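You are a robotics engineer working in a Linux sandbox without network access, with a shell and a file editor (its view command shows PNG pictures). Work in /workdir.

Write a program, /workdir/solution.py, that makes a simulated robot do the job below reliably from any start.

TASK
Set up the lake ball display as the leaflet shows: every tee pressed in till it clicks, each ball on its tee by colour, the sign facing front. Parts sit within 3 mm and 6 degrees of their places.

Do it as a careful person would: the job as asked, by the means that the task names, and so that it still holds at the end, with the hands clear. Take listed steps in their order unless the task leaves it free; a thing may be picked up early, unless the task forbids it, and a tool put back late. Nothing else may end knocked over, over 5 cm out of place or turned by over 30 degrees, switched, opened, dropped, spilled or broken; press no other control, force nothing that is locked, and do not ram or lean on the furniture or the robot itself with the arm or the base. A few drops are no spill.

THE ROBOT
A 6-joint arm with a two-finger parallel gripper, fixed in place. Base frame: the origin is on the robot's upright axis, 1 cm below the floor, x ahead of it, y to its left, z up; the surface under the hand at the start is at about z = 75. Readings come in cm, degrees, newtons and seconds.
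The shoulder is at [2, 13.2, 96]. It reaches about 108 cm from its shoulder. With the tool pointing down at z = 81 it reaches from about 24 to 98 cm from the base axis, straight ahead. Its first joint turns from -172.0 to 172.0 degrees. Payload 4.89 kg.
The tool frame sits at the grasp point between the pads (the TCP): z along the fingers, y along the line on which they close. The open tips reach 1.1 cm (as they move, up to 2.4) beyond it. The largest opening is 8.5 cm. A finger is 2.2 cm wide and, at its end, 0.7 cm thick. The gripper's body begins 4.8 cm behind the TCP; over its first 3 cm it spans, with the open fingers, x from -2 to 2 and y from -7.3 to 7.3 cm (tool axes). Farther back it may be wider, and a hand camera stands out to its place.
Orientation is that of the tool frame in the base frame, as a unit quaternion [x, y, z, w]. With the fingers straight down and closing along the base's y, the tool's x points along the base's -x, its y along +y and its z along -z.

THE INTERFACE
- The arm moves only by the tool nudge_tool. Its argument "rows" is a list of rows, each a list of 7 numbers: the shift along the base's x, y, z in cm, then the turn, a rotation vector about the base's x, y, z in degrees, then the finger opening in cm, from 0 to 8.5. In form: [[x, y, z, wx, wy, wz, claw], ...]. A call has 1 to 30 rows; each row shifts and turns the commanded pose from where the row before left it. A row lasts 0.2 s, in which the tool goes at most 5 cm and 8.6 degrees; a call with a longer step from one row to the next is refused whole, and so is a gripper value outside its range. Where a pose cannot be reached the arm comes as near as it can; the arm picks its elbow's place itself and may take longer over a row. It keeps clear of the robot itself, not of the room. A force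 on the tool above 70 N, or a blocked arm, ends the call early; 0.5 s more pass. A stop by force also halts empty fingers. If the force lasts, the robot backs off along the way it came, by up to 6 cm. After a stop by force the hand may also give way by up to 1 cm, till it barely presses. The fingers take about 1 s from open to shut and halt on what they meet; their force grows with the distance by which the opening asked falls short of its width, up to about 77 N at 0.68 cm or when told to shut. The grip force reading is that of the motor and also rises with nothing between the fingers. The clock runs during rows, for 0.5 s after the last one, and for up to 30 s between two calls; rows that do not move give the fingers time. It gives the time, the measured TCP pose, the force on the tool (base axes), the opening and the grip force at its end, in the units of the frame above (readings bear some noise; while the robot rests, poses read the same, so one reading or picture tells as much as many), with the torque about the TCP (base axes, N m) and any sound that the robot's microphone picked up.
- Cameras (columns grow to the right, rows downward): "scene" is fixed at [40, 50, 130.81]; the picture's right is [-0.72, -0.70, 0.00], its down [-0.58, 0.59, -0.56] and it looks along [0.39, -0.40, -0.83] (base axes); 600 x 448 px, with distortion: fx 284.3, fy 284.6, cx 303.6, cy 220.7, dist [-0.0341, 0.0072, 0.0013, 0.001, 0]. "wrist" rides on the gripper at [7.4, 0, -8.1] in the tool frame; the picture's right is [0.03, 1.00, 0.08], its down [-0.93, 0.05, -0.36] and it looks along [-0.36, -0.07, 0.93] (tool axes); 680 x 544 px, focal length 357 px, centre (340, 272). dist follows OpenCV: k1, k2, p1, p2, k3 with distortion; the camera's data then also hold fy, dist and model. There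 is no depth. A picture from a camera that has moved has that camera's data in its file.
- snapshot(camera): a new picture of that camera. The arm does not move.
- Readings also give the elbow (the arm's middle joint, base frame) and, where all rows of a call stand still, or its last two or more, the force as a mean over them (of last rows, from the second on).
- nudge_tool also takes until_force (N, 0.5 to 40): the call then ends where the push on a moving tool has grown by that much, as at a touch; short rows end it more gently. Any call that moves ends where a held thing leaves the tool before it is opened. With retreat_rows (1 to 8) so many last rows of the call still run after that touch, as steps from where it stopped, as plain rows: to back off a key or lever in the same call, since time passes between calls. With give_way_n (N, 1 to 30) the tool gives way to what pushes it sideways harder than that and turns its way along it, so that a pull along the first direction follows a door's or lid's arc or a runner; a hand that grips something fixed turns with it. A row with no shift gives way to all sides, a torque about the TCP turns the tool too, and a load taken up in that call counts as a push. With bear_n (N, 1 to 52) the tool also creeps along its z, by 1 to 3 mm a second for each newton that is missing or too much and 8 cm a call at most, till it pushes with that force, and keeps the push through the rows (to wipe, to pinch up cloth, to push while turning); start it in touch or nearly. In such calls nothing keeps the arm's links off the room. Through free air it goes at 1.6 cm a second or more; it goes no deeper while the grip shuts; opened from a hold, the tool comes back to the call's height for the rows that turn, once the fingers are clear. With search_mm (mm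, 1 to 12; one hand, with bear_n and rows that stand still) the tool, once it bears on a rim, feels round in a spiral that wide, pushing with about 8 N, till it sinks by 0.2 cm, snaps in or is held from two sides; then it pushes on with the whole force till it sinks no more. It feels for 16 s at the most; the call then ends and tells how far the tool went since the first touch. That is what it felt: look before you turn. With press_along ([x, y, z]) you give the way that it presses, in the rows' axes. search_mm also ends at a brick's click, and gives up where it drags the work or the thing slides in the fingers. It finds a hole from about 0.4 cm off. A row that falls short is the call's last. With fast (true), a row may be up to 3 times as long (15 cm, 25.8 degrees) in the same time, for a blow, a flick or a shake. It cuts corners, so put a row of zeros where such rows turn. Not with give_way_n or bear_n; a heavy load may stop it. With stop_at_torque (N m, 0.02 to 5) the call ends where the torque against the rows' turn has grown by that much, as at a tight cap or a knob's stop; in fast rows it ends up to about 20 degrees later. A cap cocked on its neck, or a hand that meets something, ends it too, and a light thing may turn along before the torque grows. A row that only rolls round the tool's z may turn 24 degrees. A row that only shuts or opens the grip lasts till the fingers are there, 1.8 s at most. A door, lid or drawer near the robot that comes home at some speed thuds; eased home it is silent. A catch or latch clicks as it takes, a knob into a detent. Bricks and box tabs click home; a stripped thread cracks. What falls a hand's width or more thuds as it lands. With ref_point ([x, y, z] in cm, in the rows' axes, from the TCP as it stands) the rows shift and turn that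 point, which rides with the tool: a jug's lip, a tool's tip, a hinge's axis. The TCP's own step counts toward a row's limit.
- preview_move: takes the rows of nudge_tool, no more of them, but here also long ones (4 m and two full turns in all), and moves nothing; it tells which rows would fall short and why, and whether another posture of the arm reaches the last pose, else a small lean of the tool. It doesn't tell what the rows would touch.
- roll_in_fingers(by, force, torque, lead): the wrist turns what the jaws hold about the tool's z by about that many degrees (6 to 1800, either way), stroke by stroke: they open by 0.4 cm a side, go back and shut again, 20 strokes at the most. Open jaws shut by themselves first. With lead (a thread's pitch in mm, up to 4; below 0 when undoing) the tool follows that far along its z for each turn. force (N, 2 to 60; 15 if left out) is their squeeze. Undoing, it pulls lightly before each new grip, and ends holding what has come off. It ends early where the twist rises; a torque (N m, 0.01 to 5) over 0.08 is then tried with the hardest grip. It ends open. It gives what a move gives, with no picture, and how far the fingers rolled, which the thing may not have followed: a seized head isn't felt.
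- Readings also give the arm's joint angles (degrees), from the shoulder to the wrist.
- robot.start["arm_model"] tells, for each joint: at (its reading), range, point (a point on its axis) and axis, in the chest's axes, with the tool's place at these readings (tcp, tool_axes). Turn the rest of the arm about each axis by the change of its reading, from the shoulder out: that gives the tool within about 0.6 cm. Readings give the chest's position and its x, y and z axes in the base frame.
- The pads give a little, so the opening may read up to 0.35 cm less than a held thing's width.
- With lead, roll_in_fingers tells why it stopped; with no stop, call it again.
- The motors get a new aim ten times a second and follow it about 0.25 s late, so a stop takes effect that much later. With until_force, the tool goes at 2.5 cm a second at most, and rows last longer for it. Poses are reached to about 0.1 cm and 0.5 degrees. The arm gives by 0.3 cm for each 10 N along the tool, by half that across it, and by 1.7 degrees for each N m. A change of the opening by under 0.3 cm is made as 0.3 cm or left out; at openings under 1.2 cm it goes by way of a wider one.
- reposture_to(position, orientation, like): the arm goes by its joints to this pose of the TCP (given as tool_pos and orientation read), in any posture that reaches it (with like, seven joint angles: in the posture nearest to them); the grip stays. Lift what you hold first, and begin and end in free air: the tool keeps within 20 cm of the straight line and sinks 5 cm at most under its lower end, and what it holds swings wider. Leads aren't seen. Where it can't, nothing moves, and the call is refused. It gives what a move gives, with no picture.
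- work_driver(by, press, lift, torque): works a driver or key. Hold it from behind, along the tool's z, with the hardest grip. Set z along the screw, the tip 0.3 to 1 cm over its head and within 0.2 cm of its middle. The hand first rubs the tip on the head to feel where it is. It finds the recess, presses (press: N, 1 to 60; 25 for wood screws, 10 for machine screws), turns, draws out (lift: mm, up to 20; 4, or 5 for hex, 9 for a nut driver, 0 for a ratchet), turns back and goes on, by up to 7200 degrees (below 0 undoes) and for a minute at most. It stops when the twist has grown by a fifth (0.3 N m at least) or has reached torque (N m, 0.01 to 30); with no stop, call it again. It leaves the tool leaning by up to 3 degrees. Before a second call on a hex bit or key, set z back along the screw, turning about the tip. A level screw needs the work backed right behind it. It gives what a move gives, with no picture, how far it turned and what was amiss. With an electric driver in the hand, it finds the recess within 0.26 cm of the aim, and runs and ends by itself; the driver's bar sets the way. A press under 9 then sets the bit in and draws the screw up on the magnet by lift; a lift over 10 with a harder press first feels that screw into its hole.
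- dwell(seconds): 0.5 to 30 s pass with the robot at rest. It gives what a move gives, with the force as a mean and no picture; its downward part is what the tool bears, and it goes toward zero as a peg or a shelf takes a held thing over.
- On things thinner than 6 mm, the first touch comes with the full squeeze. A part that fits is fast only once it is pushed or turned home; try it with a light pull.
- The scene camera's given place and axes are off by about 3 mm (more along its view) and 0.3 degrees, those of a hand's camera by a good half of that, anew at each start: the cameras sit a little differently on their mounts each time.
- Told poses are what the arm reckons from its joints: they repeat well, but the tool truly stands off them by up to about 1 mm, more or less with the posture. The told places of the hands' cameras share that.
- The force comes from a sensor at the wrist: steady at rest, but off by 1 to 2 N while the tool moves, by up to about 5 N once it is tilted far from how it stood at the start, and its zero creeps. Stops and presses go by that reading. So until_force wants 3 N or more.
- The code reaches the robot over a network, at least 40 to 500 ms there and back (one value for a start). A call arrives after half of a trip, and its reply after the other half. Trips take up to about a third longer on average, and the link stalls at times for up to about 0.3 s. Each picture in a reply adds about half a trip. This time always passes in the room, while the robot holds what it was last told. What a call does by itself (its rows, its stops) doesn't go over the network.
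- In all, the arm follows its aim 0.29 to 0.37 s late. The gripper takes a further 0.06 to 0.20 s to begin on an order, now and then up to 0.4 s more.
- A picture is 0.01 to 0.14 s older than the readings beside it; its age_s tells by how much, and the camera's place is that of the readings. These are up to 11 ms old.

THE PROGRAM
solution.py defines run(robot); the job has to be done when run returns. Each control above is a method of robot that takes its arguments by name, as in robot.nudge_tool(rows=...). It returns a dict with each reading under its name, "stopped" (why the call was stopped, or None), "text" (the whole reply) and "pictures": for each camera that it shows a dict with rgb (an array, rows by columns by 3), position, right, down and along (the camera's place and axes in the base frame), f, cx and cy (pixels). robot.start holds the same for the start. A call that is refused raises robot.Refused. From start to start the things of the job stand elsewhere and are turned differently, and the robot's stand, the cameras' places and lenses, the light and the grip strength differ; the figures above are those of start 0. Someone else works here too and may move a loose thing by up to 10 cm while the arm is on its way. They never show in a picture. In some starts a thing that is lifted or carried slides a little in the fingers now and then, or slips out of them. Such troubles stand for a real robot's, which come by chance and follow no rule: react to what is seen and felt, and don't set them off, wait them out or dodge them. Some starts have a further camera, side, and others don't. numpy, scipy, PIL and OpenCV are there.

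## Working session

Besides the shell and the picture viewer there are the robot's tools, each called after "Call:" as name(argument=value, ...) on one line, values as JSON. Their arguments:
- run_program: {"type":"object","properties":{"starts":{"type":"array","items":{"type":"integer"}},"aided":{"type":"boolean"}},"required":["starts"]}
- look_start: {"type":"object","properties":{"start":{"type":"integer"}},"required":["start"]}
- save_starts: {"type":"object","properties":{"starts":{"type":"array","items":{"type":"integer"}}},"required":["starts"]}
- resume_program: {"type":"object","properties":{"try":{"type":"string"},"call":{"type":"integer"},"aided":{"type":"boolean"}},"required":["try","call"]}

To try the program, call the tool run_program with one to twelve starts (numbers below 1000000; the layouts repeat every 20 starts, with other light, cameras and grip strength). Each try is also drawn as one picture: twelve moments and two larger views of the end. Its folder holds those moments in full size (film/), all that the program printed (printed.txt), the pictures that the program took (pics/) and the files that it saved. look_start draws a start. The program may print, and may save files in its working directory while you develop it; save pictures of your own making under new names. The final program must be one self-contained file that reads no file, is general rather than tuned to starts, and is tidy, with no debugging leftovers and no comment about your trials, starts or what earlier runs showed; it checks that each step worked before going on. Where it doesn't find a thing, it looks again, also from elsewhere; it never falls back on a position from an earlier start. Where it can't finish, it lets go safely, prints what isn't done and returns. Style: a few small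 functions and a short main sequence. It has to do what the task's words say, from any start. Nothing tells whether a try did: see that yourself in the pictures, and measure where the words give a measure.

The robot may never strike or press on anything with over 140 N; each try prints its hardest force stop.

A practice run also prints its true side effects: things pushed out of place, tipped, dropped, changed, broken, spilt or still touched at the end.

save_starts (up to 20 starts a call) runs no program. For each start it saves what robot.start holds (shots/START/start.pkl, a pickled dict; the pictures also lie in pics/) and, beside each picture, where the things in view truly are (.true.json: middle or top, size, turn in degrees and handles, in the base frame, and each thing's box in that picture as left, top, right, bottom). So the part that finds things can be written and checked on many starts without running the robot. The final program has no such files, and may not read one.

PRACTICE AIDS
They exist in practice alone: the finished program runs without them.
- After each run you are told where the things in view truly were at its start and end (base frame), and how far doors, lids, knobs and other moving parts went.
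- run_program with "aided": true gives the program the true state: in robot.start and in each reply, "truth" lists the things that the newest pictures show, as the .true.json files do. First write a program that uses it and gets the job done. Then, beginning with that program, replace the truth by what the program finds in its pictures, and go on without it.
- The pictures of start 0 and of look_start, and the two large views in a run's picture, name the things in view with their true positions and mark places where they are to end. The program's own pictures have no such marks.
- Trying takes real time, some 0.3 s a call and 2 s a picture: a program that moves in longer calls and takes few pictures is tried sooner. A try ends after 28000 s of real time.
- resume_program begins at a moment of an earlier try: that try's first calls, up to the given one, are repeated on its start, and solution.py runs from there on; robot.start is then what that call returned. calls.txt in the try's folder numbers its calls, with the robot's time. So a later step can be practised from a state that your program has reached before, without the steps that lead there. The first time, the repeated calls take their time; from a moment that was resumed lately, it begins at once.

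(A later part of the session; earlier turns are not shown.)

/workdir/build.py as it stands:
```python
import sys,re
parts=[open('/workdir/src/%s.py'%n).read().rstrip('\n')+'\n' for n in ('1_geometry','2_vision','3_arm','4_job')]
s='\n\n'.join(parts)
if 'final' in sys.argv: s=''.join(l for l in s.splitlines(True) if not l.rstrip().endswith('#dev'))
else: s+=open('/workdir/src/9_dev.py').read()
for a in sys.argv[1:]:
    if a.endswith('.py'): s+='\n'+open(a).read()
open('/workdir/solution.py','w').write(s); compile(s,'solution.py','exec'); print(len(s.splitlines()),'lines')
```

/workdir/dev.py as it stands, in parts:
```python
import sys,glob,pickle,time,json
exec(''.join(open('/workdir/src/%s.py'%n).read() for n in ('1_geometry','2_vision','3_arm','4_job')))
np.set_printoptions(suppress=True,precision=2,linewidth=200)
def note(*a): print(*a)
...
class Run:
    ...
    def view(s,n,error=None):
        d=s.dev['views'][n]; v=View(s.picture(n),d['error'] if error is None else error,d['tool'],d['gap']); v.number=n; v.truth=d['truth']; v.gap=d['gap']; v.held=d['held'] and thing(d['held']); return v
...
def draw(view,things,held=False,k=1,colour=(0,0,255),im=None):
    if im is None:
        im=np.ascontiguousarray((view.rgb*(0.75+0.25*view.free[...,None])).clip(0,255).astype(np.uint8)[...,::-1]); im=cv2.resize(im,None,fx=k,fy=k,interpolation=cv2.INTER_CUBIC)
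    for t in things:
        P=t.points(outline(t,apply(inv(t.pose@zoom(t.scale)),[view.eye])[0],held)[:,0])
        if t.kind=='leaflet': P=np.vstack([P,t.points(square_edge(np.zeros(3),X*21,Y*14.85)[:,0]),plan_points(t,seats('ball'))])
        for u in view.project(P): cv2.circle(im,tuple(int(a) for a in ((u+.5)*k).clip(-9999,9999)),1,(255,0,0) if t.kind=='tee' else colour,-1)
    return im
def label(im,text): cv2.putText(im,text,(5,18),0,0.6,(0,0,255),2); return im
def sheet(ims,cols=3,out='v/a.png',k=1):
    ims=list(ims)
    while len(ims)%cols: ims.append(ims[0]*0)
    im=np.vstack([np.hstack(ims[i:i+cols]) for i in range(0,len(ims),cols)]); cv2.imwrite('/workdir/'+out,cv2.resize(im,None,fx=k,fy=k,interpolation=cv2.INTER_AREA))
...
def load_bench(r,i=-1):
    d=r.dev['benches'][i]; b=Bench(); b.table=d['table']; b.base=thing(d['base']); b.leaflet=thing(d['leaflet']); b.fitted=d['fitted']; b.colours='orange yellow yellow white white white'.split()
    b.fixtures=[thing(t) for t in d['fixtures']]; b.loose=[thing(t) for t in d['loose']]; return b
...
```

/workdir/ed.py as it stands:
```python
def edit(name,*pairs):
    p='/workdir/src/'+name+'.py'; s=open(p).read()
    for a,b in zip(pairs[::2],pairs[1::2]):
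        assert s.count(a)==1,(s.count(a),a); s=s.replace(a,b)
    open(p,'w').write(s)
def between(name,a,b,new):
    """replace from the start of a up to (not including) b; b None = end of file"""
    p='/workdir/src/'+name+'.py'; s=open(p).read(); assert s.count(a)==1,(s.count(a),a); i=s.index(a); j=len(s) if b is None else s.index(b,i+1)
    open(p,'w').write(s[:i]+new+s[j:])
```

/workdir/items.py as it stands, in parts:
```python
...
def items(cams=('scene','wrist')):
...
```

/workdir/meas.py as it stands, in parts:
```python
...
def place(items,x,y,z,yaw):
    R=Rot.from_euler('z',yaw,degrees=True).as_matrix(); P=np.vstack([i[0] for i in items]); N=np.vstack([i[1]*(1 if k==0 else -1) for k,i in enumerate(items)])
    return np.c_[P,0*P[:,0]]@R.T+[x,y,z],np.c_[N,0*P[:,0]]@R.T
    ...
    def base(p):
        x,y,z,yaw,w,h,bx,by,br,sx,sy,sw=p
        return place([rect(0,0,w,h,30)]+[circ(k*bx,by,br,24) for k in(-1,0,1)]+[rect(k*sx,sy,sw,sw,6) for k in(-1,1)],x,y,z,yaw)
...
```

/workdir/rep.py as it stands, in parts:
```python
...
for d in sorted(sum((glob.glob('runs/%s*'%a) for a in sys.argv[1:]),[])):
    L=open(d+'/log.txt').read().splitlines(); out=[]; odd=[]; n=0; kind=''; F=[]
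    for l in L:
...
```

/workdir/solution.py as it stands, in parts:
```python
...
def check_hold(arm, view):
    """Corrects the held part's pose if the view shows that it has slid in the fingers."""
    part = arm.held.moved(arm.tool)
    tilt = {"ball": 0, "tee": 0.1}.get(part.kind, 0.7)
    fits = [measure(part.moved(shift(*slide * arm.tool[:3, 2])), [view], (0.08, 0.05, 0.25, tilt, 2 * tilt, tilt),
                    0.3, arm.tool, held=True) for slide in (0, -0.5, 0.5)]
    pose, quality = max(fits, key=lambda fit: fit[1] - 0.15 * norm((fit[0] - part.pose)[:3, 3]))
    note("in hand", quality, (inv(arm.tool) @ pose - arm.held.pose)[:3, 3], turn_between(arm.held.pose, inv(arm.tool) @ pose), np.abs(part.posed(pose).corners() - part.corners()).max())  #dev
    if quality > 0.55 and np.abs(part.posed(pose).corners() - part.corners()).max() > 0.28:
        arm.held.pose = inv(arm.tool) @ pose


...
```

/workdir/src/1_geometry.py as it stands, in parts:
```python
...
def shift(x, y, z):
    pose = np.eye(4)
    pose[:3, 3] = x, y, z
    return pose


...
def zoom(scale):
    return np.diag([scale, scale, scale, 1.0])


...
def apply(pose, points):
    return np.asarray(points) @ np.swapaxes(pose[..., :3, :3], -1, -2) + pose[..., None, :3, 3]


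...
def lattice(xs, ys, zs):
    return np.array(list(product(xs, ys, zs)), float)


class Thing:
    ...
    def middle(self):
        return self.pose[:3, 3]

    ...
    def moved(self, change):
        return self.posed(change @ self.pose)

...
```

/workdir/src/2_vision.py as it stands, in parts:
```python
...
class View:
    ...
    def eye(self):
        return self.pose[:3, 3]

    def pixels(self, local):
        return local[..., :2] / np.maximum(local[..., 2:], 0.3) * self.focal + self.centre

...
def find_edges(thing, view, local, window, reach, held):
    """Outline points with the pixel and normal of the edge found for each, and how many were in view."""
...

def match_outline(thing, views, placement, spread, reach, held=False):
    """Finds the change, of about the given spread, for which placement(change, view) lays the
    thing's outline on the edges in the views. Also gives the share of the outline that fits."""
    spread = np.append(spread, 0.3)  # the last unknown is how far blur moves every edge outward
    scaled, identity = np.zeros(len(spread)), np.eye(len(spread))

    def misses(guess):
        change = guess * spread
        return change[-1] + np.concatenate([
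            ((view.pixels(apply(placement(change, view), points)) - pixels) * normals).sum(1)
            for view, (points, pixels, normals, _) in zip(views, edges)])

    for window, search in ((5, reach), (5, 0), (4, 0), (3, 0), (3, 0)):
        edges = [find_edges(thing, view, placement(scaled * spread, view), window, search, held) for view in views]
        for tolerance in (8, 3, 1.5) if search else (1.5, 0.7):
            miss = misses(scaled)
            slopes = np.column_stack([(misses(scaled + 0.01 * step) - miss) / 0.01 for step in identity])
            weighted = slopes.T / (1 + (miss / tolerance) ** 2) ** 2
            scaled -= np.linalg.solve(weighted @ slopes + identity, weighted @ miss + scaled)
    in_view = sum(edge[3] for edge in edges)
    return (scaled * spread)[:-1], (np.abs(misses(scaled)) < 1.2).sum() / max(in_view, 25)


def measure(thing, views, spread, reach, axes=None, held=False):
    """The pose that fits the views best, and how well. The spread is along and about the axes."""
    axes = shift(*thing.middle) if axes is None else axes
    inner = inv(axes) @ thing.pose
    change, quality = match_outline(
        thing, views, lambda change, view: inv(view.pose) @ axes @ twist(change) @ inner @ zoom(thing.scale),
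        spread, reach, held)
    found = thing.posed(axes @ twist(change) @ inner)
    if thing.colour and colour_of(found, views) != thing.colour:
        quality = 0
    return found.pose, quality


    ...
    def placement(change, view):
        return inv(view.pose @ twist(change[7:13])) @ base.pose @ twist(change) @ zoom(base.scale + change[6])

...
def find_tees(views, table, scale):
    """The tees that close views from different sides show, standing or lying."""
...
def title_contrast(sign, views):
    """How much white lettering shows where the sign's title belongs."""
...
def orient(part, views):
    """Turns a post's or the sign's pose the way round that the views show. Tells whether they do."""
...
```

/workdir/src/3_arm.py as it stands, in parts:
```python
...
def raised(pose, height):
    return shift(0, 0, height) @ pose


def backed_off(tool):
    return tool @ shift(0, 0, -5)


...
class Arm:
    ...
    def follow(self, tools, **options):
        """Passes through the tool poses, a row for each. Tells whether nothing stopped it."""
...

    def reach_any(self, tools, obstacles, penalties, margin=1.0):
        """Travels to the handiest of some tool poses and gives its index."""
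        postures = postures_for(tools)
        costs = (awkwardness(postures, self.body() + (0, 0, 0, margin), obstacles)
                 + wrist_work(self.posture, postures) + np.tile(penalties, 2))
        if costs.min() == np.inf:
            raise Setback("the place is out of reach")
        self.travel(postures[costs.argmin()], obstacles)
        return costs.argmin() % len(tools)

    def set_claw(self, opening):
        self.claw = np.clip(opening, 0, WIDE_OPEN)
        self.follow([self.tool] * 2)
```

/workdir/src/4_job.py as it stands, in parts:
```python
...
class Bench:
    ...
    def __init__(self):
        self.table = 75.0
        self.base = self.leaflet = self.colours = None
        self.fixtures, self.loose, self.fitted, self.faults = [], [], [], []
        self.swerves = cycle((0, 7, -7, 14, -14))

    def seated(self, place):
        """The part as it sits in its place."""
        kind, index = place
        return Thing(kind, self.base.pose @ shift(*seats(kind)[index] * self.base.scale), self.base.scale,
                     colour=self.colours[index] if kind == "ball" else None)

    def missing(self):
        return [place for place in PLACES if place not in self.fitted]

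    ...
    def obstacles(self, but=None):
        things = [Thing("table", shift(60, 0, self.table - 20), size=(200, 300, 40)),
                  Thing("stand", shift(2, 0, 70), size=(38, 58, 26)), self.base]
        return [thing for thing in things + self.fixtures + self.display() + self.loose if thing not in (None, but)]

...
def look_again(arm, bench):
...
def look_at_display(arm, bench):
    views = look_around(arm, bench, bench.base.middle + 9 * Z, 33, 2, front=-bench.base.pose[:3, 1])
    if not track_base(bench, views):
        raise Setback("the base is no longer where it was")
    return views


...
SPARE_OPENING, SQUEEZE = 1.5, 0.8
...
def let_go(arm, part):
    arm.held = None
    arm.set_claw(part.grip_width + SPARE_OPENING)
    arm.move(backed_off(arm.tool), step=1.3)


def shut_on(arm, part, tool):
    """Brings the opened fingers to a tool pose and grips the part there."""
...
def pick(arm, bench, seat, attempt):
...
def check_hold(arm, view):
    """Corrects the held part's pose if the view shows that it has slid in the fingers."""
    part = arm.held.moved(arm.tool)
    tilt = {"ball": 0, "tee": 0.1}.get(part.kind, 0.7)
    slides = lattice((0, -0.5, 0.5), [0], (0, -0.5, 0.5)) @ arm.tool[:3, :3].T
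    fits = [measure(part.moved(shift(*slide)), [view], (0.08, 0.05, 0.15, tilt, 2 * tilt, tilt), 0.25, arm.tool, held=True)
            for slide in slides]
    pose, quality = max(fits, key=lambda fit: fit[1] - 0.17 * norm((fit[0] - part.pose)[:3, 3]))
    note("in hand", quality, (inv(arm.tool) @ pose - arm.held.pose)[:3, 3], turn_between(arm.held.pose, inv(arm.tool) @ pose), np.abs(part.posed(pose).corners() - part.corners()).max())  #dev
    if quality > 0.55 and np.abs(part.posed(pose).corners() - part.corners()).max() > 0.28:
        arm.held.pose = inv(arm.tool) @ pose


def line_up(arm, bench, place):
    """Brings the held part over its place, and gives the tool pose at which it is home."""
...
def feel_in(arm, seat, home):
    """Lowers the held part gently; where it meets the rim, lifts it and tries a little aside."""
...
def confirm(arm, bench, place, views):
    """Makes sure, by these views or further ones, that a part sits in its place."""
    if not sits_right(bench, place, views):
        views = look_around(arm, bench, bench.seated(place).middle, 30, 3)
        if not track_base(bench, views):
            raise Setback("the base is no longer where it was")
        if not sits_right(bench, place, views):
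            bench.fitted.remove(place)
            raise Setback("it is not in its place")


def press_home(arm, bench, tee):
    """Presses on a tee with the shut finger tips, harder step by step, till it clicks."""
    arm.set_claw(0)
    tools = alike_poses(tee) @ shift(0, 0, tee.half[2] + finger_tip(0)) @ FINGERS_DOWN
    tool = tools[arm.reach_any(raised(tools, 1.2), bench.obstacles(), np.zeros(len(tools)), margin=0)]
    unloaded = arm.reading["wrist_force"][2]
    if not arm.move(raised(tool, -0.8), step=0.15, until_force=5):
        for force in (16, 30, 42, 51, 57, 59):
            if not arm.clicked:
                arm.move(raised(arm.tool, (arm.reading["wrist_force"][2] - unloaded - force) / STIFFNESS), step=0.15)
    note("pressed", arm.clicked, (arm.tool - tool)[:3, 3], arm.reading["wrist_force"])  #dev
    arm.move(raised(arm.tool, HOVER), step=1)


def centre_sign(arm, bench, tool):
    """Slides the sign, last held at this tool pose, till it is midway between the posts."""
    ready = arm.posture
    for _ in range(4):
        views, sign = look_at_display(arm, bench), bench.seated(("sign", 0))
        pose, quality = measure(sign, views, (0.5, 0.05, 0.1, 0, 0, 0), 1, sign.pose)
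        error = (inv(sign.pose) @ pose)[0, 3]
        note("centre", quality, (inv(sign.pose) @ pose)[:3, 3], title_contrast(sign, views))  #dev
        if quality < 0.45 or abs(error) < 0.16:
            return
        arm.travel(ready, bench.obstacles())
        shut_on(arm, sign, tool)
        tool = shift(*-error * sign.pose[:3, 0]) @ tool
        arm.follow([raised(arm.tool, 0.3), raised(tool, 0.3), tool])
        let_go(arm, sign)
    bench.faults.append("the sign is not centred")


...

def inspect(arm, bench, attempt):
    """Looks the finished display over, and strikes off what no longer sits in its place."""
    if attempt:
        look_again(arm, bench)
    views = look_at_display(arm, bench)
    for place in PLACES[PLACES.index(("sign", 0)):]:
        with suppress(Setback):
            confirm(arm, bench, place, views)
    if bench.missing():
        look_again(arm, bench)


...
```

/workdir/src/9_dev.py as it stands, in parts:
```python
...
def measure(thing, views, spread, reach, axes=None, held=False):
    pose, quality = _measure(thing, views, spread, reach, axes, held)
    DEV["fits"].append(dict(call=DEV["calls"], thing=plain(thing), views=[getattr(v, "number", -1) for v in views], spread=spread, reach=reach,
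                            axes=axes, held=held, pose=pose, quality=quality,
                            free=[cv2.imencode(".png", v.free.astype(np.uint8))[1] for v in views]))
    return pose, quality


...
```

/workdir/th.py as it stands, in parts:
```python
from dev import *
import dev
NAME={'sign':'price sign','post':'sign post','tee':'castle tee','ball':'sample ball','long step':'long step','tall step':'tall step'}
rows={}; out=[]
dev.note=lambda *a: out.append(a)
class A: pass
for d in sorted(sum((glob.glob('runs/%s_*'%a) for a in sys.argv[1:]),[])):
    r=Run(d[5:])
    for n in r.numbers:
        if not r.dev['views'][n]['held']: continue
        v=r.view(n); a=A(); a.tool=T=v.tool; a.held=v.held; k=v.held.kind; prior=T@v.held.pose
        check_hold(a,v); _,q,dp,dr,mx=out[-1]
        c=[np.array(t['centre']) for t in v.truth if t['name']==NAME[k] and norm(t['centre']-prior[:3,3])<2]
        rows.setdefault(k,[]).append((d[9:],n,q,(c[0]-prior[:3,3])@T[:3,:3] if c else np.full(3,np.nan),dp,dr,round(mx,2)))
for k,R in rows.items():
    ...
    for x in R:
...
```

```bash
cd /workdir && cat > t.py <<'E'
from dev import *
ims=[]
for name,n in (('018_start15',241),('018_start16',238),('018_start222',213),('018_start14',247)):
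    r=Run(name); v=r.view(n); p=v.held.moved(v.tool)
    ims.append(label(draw(v,[p],True),name))
sheet(ims,2)
R={}
for d in sorted(glob.glob('runs/01[78]*')):
    r=Run(d[5:])
    for n in r.numbers:
        if r.dev['views'][n]['held']:
            v=r.view(n); p=v.held.moved(v.tool); loc=inv(v.pose)@p.pose@zoom(p.scale)
            P,px,nm,c=find_edges(p,v,loc,6,0,True); L=apply(loc,P); m=((px-v.pixels(L))*nm).sum(1)*norm(L,axis=1)/357
            R.setdefault(p.kind,[]).append(np.median(m))
for k,v in R.items(): print(k,np.percentile(v,[10,50,90])*10,'mm outward')
E
python t.py
```

```text
long step [-0.59 -0.36 -0.21] mm outward
tall step [-0.29 -0.16  0.02] mm outward
tee [-0.09  0.13  0.34] mm outward
post [-0.16  0.09  0.24] mm outward
sign [-0.74 -0.39  0.17] mm outward
ball [-0.36 -0.08  0.08] mm outward
```

View /workdir/v/a.png

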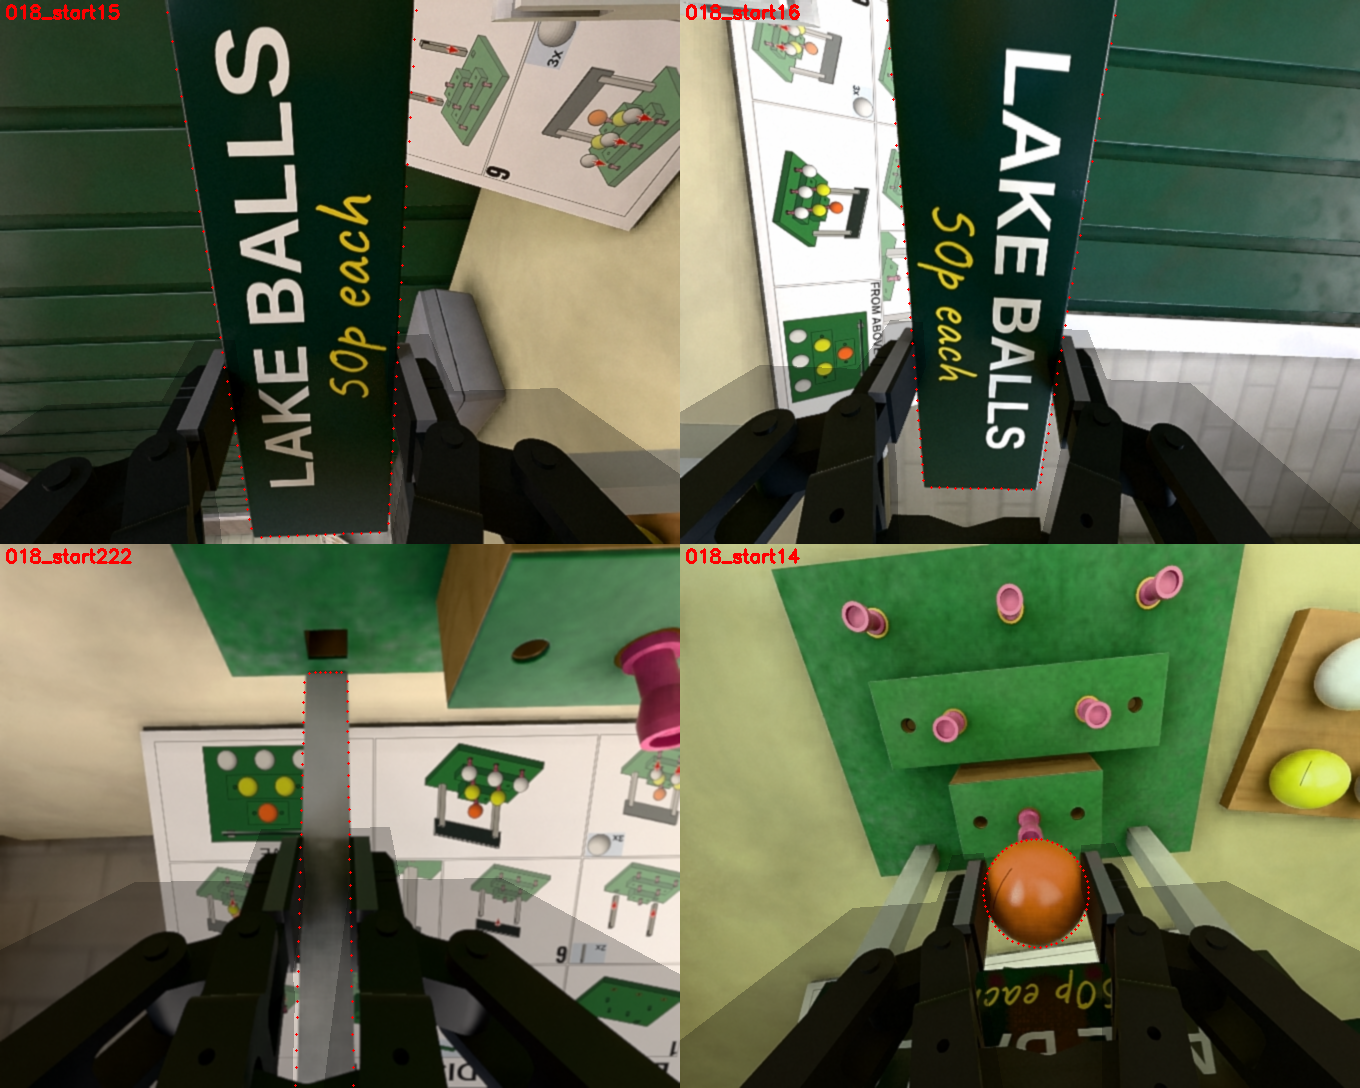

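```bash
cd /workdir && python - <<'E'
from ed import *
edit('2_vision','''    spread = np.append(spread, 0.3)  # the last unknown is how far blur moves every edge outward''','''    spread = np.append(spread, 1.0 if held else 0.3)  # the last unknown is how far blur moves every edge''')
E
python th.py 017 018
```

```text
long step 16 true-prior [-0.02  0.01  0.03] [0.06 0.03 0.21] meas-prior [-0.04  0.01  0.12] [0.03 0.04 0.22] rot [-0.12 -0.3  -0.06] [0.16 0.15 0.15]
    start111 28 0.82 [-0.02 -0.    0.61] [-0.01  0.01  0.72] [-0.13 -0.09 -0.37] 0.74
    start17 28 0.77 [-0.04 -0.05  0.69] [-0.05 -0.02  0.79] [-0.09 -0.24 -0.06] 0.83
tall step 16 true-prior [-0.06 -0.02  0.03] [0.06 0.04 0.06] meas-prior [-0.08  0.    0.15] [0.06 0.05 0.06] rot [ 0.01 -0.34  0.09] [0.09 0.37 0.13]
    start13 43 0.82 [-0.07 -0.02 -0.02] [-0.09  0.07  0.21] [-0.13 -0.75  0.12] 0.27
    start15 51 0.79 [-0.08  0.06  0.1 ] [-0.1  -0.01  0.22] [ 0.09 -0.71 -0.06] 0.28
    start17 42 0.79 [-0.14 -0.04  0.21] [-0.09 -0.    0.25] [-0.07 -0.35  0.36] 0.28
tee 95 true-prior [ 0.01 -0.01  0.05] [0.07 0.06 0.06] meas-prior [-0.01 -0.    0.07] [0.05 0.04 0.08] rot [ 0.01 -0.01 -0.  ] [0.03 0.04 0.  ]
    start111 160 0.9 [ 0.03 -0.02 -0.01] [-0.33 -0.02  0.48] [0.03 0.04 0.  ] 0.48
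    start13 230 0.52 [-0.02 -0.03 -0.02] [-0.04 -0.01  0.09] [ 0.02 -0.02 -0.02] 0.09
    start224 60 0.86 [nan nan nan] [-0.09 -0.01  0.26] [-0.03 -0.02  0.  ] 0.27
post 29 true-prior [0.02 0.01 0.04] [0.07 0.05 0.05] meas-prior [-0.02  0.02  0.02] [0.06 0.03 0.08] rot [-0.06  0.01 -0.01] [0.1  0.53 0.15]
    start15 201 0.91 [-0.06  0.01 -0.03] [-0.28 -0.03  0.02] [ 0.13  2.32 -0.01] 0.44
    start18 185 0.85 [0.04 0.02 0.04] [-0.05 -0.01  0.28] [ 0.05 -0.68 -0.19] 0.35
sign 14 true-prior [-0.02 -0.03 -0.05] [0.21 0.05 0.13] meas-prior [-0.01 -0.    0.08] [0.23 0.03 0.1 ] rot [ 0.08 -0.11 -0.02] [0.14 0.2  0.22]
    start13 292 0.63 [-0.26 -0.04  0.28] [-0.27  0.03  0.38] [ 0.31 -0.32 -0.12] 0.44
    start111 246 0.87 [-0.41 -0.05 -0.33] [-0.5  -0.05  0.27] [0.13 0.01 0.35] 0.58
    start220 375 0.82 [ 0.55  0.02 -0.07] [0.62 0.02 0.13] [ 0.06 -0.21  0.62] 0.67
ball 84 true-prior [ 0.   -0.01  0.  ] [0.08 0.04 0.07] meas-prior [-0.    0.01  0.02] [0.09 0.03 0.1 ] rot [-0. -0.  0.] [0. 0. 0.]
    start1 232 0.27 [ 0.1  -0.01 -0.16] [-0.01  0.01 -0.  ] [ 0. -0. -0.] 0.01
    start13 319 0.33 [ 0.01 -0.07  0.07] [ 0.02 -0.01  0.1 ] [ 0. -0.  0.] 0.1
    start7 263 0.4 [-0.01 -0.04  0.08] [0.02 0.02 0.09] [0. 0. 0.] 0.09
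    start16 271 0.8 [ 0.02 -0.04 -0.04] [-0.3  -0.03  0.39] [0. 0. 0.] 0.39
    start17 344 0.78 [ 0.15  0.01 -0.25] [-0.04 -0.01 -0.18] [ 0. -0.  0.] 0.18
    start220 464 0.85 [-0.05  0.02  0.07] [ 0.3   0.   -0.28] [-0.  0.  0.] 0.3
    start222 251 0.85 [-0.25 -0.05 -0.12] [-0.51 -0.03  0.23] [0. 0. 0.] 0.37
    start224 261 0.83 [-0.05  0.04 -0.  ] [-0.31 -0.01  0.38] [-0.  0.  0.] 0.38
```

```bash
cd /workdir && python - <<'E'
from ed import *
edit('2_vision','''def match_outline(thing, views, placement, spread, reach, held=False):
    """Finds the change, of about the given spread, for which placement(change, view) lays the
    thing's outline on the edges in the views. Also gives the share of the outline that fits."""
''','''def match_outline(thing, views, placement, spread, reach, slide=None):
    """Finds the change, of about the given spread, for which placement(change, view) lays the
    thing's outline on the edges in the views. Also gives the share of the outline that fits.
    For a thing in the hand, slide is the shift at which the search begins."""
    held = slide is not None
''','''    scaled, identity = np.zeros(len(spread)), np.eye(len(spread))
''','''    scaled, identity = np.zeros(len(spread)), np.eye(len(spread))
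    if held:
        scaled[:3] = slide / spread[:3]
''','def measure(thing, views, spread, reach, axes=None, held=False):','def measure(thing, views, spread, reach, axes=None, slide=None):',
'''        spread, reach, held)
    found''','''        spread, reach, slide)
    found''')
edit('9_dev','axes=None, held=False):','axes=None, slide=None):\n    held = slide is not None','reach, axes, held)','reach, axes, slide)')
between('4_job','    slides = lattice','    pose, quality = max(fits','''    spread = 0.12, 0.05, 0.12, tilt, 1.5 * tilt, tilt
    fits = [measure(part, [view], spread, 0.25, arm.tool, slide) for slide in lattice((0, -0.5, 0.5), [0], (0, -0.5, 0.5))]
''')
edit('4_job','fit[1] - 0.17 * norm','fit[1] - 0.15 * norm')
E
python th.py 017 018
```

```text
long step 16 true-prior [-0.02  0.01  0.03] [0.06 0.03 0.21] meas-prior [-0.04  0.01  0.13] [0.04 0.04 0.21] rot [-0.1  -0.26 -0.06] [0.17 0.17 0.14]
    start111 28 0.81 [-0.02 -0.    0.61] [-0.01  0.01  0.71] [-0.2  -0.01 -0.36] 0.72
    start17 28 0.75 [-0.04 -0.05  0.69] [-0.04 -0.02  0.79] [-0.05 -0.1  -0.06] 0.8
tall step 16 true-prior [-0.06 -0.02  0.03] [0.06 0.04 0.06] meas-prior [-0.06  0.    0.13] [0.03 0.05 0.04] rot [-0.01 -0.22  0.09] [0.1  0.22 0.12]
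tee 95 true-prior [ 0.01 -0.01  0.05] [0.07 0.06 0.06] meas-prior [ 0.   -0.    0.06] [0.03 0.04 0.03] rot [ 0.01 -0.01 -0.  ] [0.03 0.02 0.  ]
    start13 230 0.53 [-0.02 -0.03 -0.02] [-0.04 -0.01  0.09] [ 0.02 -0.01 -0.02] 0.09
post 29 true-prior [0.02 0.01 0.04] [0.07 0.05 0.05] meas-prior [-0.01  0.02  0.02] [0.06 0.03 0.05] rot [-0.04  0.02 -0.02] [0.09 0.27 0.15]
    start15 201 0.86 [-0.06  0.01 -0.03] [ 0.14 -0.01 -0.19] [ 0.05  0.9  -0.23] 0.32
sign 14 true-prior [-0.02 -0.03 -0.05] [0.21 0.05 0.13] meas-prior [-0.02  0.    0.06] [0.21 0.03 0.08] rot [ 0.06 -0.17 -0.03] [0.15 0.26 0.21]
    start13 292 0.65 [-0.26 -0.04  0.28] [-0.29  0.02  0.31] [ 0.4  -0.69 -0.11] 0.43
    start111 246 0.83 [-0.41 -0.05 -0.33] [-0.42 -0.04 -0.04] [ 0.08 -0.42  0.26] 0.45
    start220 375 0.8 [ 0.55  0.02 -0.07] [0.57 0.02 0.08] [0.04 0.23 0.6 ] 0.61
ball 84 true-prior [ 0.   -0.01  0.  ] [0.08 0.04 0.07] meas-prior [0.   0.01 0.01] [0.04 0.03 0.04] rot [-0. -0.  0.] [0. 0. 0.]
    start1 232 0.27 [ 0.1  -0.01 -0.16] [-0.01  0.01  0.  ] [ 0. -0. -0.] 0.01
    start13 319 0.35 [ 0.01 -0.07  0.07] [ 0.05 -0.01  0.07] [ 0. -0.  0.] 0.07
    start7 263 0.4 [-0.01 -0.04  0.08] [0.04 0.02 0.07] [0. 0. 0.] 0.07
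    start17 344 0.78 [ 0.15  0.01 -0.25] [-0.07 -0.02 -0.14] [ 0. -0.  0.] 0.14
    start222 251 0.7 [-0.25 -0.05 -0.12] [-0.23 -0.02 -0.18] [0. 0. 0.] 0.22
```

```bash
cd /workdir && python - <<'E'
from ed import *
edit('4_job','''        self.fixtures, self.loose, self.fitted, self.faults = [], [], [], []
''','''        self.fixtures, self.loose, self.faults = [], [], []
        self.fitted = {}  # for each filled place, the grip with which its part was put in
''','bench.fitted.remove(place)','del bench.fitted[place]')
between('4_job','def centre_sign','def inspect(','''def click_home(arm, bench, place):
    for _ in range(3):
        if not arm.clicked:
            press_on(arm, bench, bench.seated(place))
        if arm.clicked:
            return
        confirm(arm, bench, place, [arm.view()])
    bench.faults.append(f"tee {place[1] + 1} did not click")


def centre_sign(arm, bench, place):
    """Slides the sign till it is midway between the posts."""
    for _ in range(4):
        views, sign = look_at_display(arm, bench), bench.seated(place)
        pose, quality = measure(sign, views, (0.5, 0.05, 0.1, 0, 0, 0), 1, sign.pose)
        error = (inv(sign.pose) @ pose)[0, 3]
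        note("centre", quality, (inv(sign.pose) @ pose)[:3, 3], title_contrast(sign, views))  #dev
        if quality < 0.45 or abs(error) < 0.15:
            return
        tool = sign.pose @ bench.fitted[place]
        arm.reach_any(backed_off(tool)[None], bench.obstacles(), margin=0)
        arm.set_claw(sign.grip_width + SPARE_OPENING)
        shut_on(arm, sign, tool)
        bench.fitted[place] = shift(-error, 0, 0) @ bench.fitted[place]
        tool = sign.pose @ bench.fitted[place]
        arm.follow([raised(arm.tool, 0.3), raised(tool, 0.3), tool])
        let_go(arm, sign)
    bench.faults.append("the sign is not centred")


def fit(arm, bench, attempt, place):
    """Fetches the part for a place, puts it in and checks it."""
    if attempt:
        look_again(arm, bench)
    if place not in bench.fitted:
        pick(arm, bench, bench.seated(place), attempt)
        home, arm.clicked = line_up(arm, bench, place), False
        feel_in(arm, bench.seated(place), home)
        bench.fitted[place] = inv(bench.seated(place).pose) @ arm.tool
        let_go(arm, arm.held)
    if place[0] == "sign":
        centre_sign(arm, bench, place)
    confirm(arm, bench, place, [arm.view()])
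    if place[0] == "tee":
        click_home(arm, bench, place)


''')
edit('4_job','def press_home(','def press_on(',', np.zeros(len(tools)), margin=0)',', margin=0)',
'''    if bench.missing():
        look_again(arm, bench)
''','''    sign = bench.seated(("sign", 0))
    if orient(sign, views) and sign.pose[2, 2] < 0:
        bench.faults.append("the sign is upside down")
    if bench.missing():
        look_again(arm, bench)
''')
edit('3_arm','def reach_any(self, tools, obstacles, penalties, margin=1.0):','def reach_any(self, tools, obstacles, penalties=0, margin=1.0):',
'+ np.tile(penalties, 2))','+ np.resize(penalties, len(postures)))')
E
python build.py; cat > t.py <<'E'
from dev import *
for d in sorted(glob.glob('runs/018*')):
    r=Run(d[5:])
    for l in open(d+'/log.txt'):
        if 'examined tee' in l:
            n=int(l[1:l.index(']')]); i=r.numbers.index(n); vs=[r.view(r.numbers[i-1]),r.view(n)]; b=load_bench(r,0)
            T=find_tees(vs,b.table,b.base.scale); print(d,l.split()[3],len(T),np.array([t.middle[2]-b.table for t in T]))
E
python t.py
```

```text
1558 lines
runs/018_start111 6 6 [2.37 0.58 2.35 2.36 2.38 2.36]
runs/018_start12 6 6 [2.28 2.27 2.34 2.29 2.28 2.29]
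runs/018_start14 6 6 [2.34 2.43 2.33 2.35 2.31 2.33]
runs/018_start15 5 5 [2.25 2.23 2.22 2.23 2.23]
runs/018_start15 1 1 [2.25]
runs/018_start16 4 4 [2.45 2.45 2.47 2.43]
runs/018_start16 2 2 [2.43 2.42]
runs/018_start17 5 5 [2.31 2.31 2.29 2.29 2.27]
runs/018_start17 1 1 [2.35]
runs/018_start18 6 6 [2.33 2.34 2.31 2.33 2.31 2.31]
runs/018_start19 9 6 [2.32 2.31 2.35 2.32 2.32 2.3 ]
runs/018_start19 6 6 [2.33 2.35 2.33 2.34 2.35 2.33]
runs/018_start220 4 4 [2.46 2.33 2.32 2.32]
runs/018_start220 2 2 [2.35 2.32]
runs/018_start222 5 5 [2.48 2.49 2.44 2.44 2.52]
runs/018_start222 1 1 [2.49]
runs/018_start223 6 6 [2.35 2.37 2.35 2.33 2.39 2.34]
runs/018_start224 4 4 [2.31 2.31 2.31 2.36]
runs/018_start224 2 2 [2.33 2.27]
```

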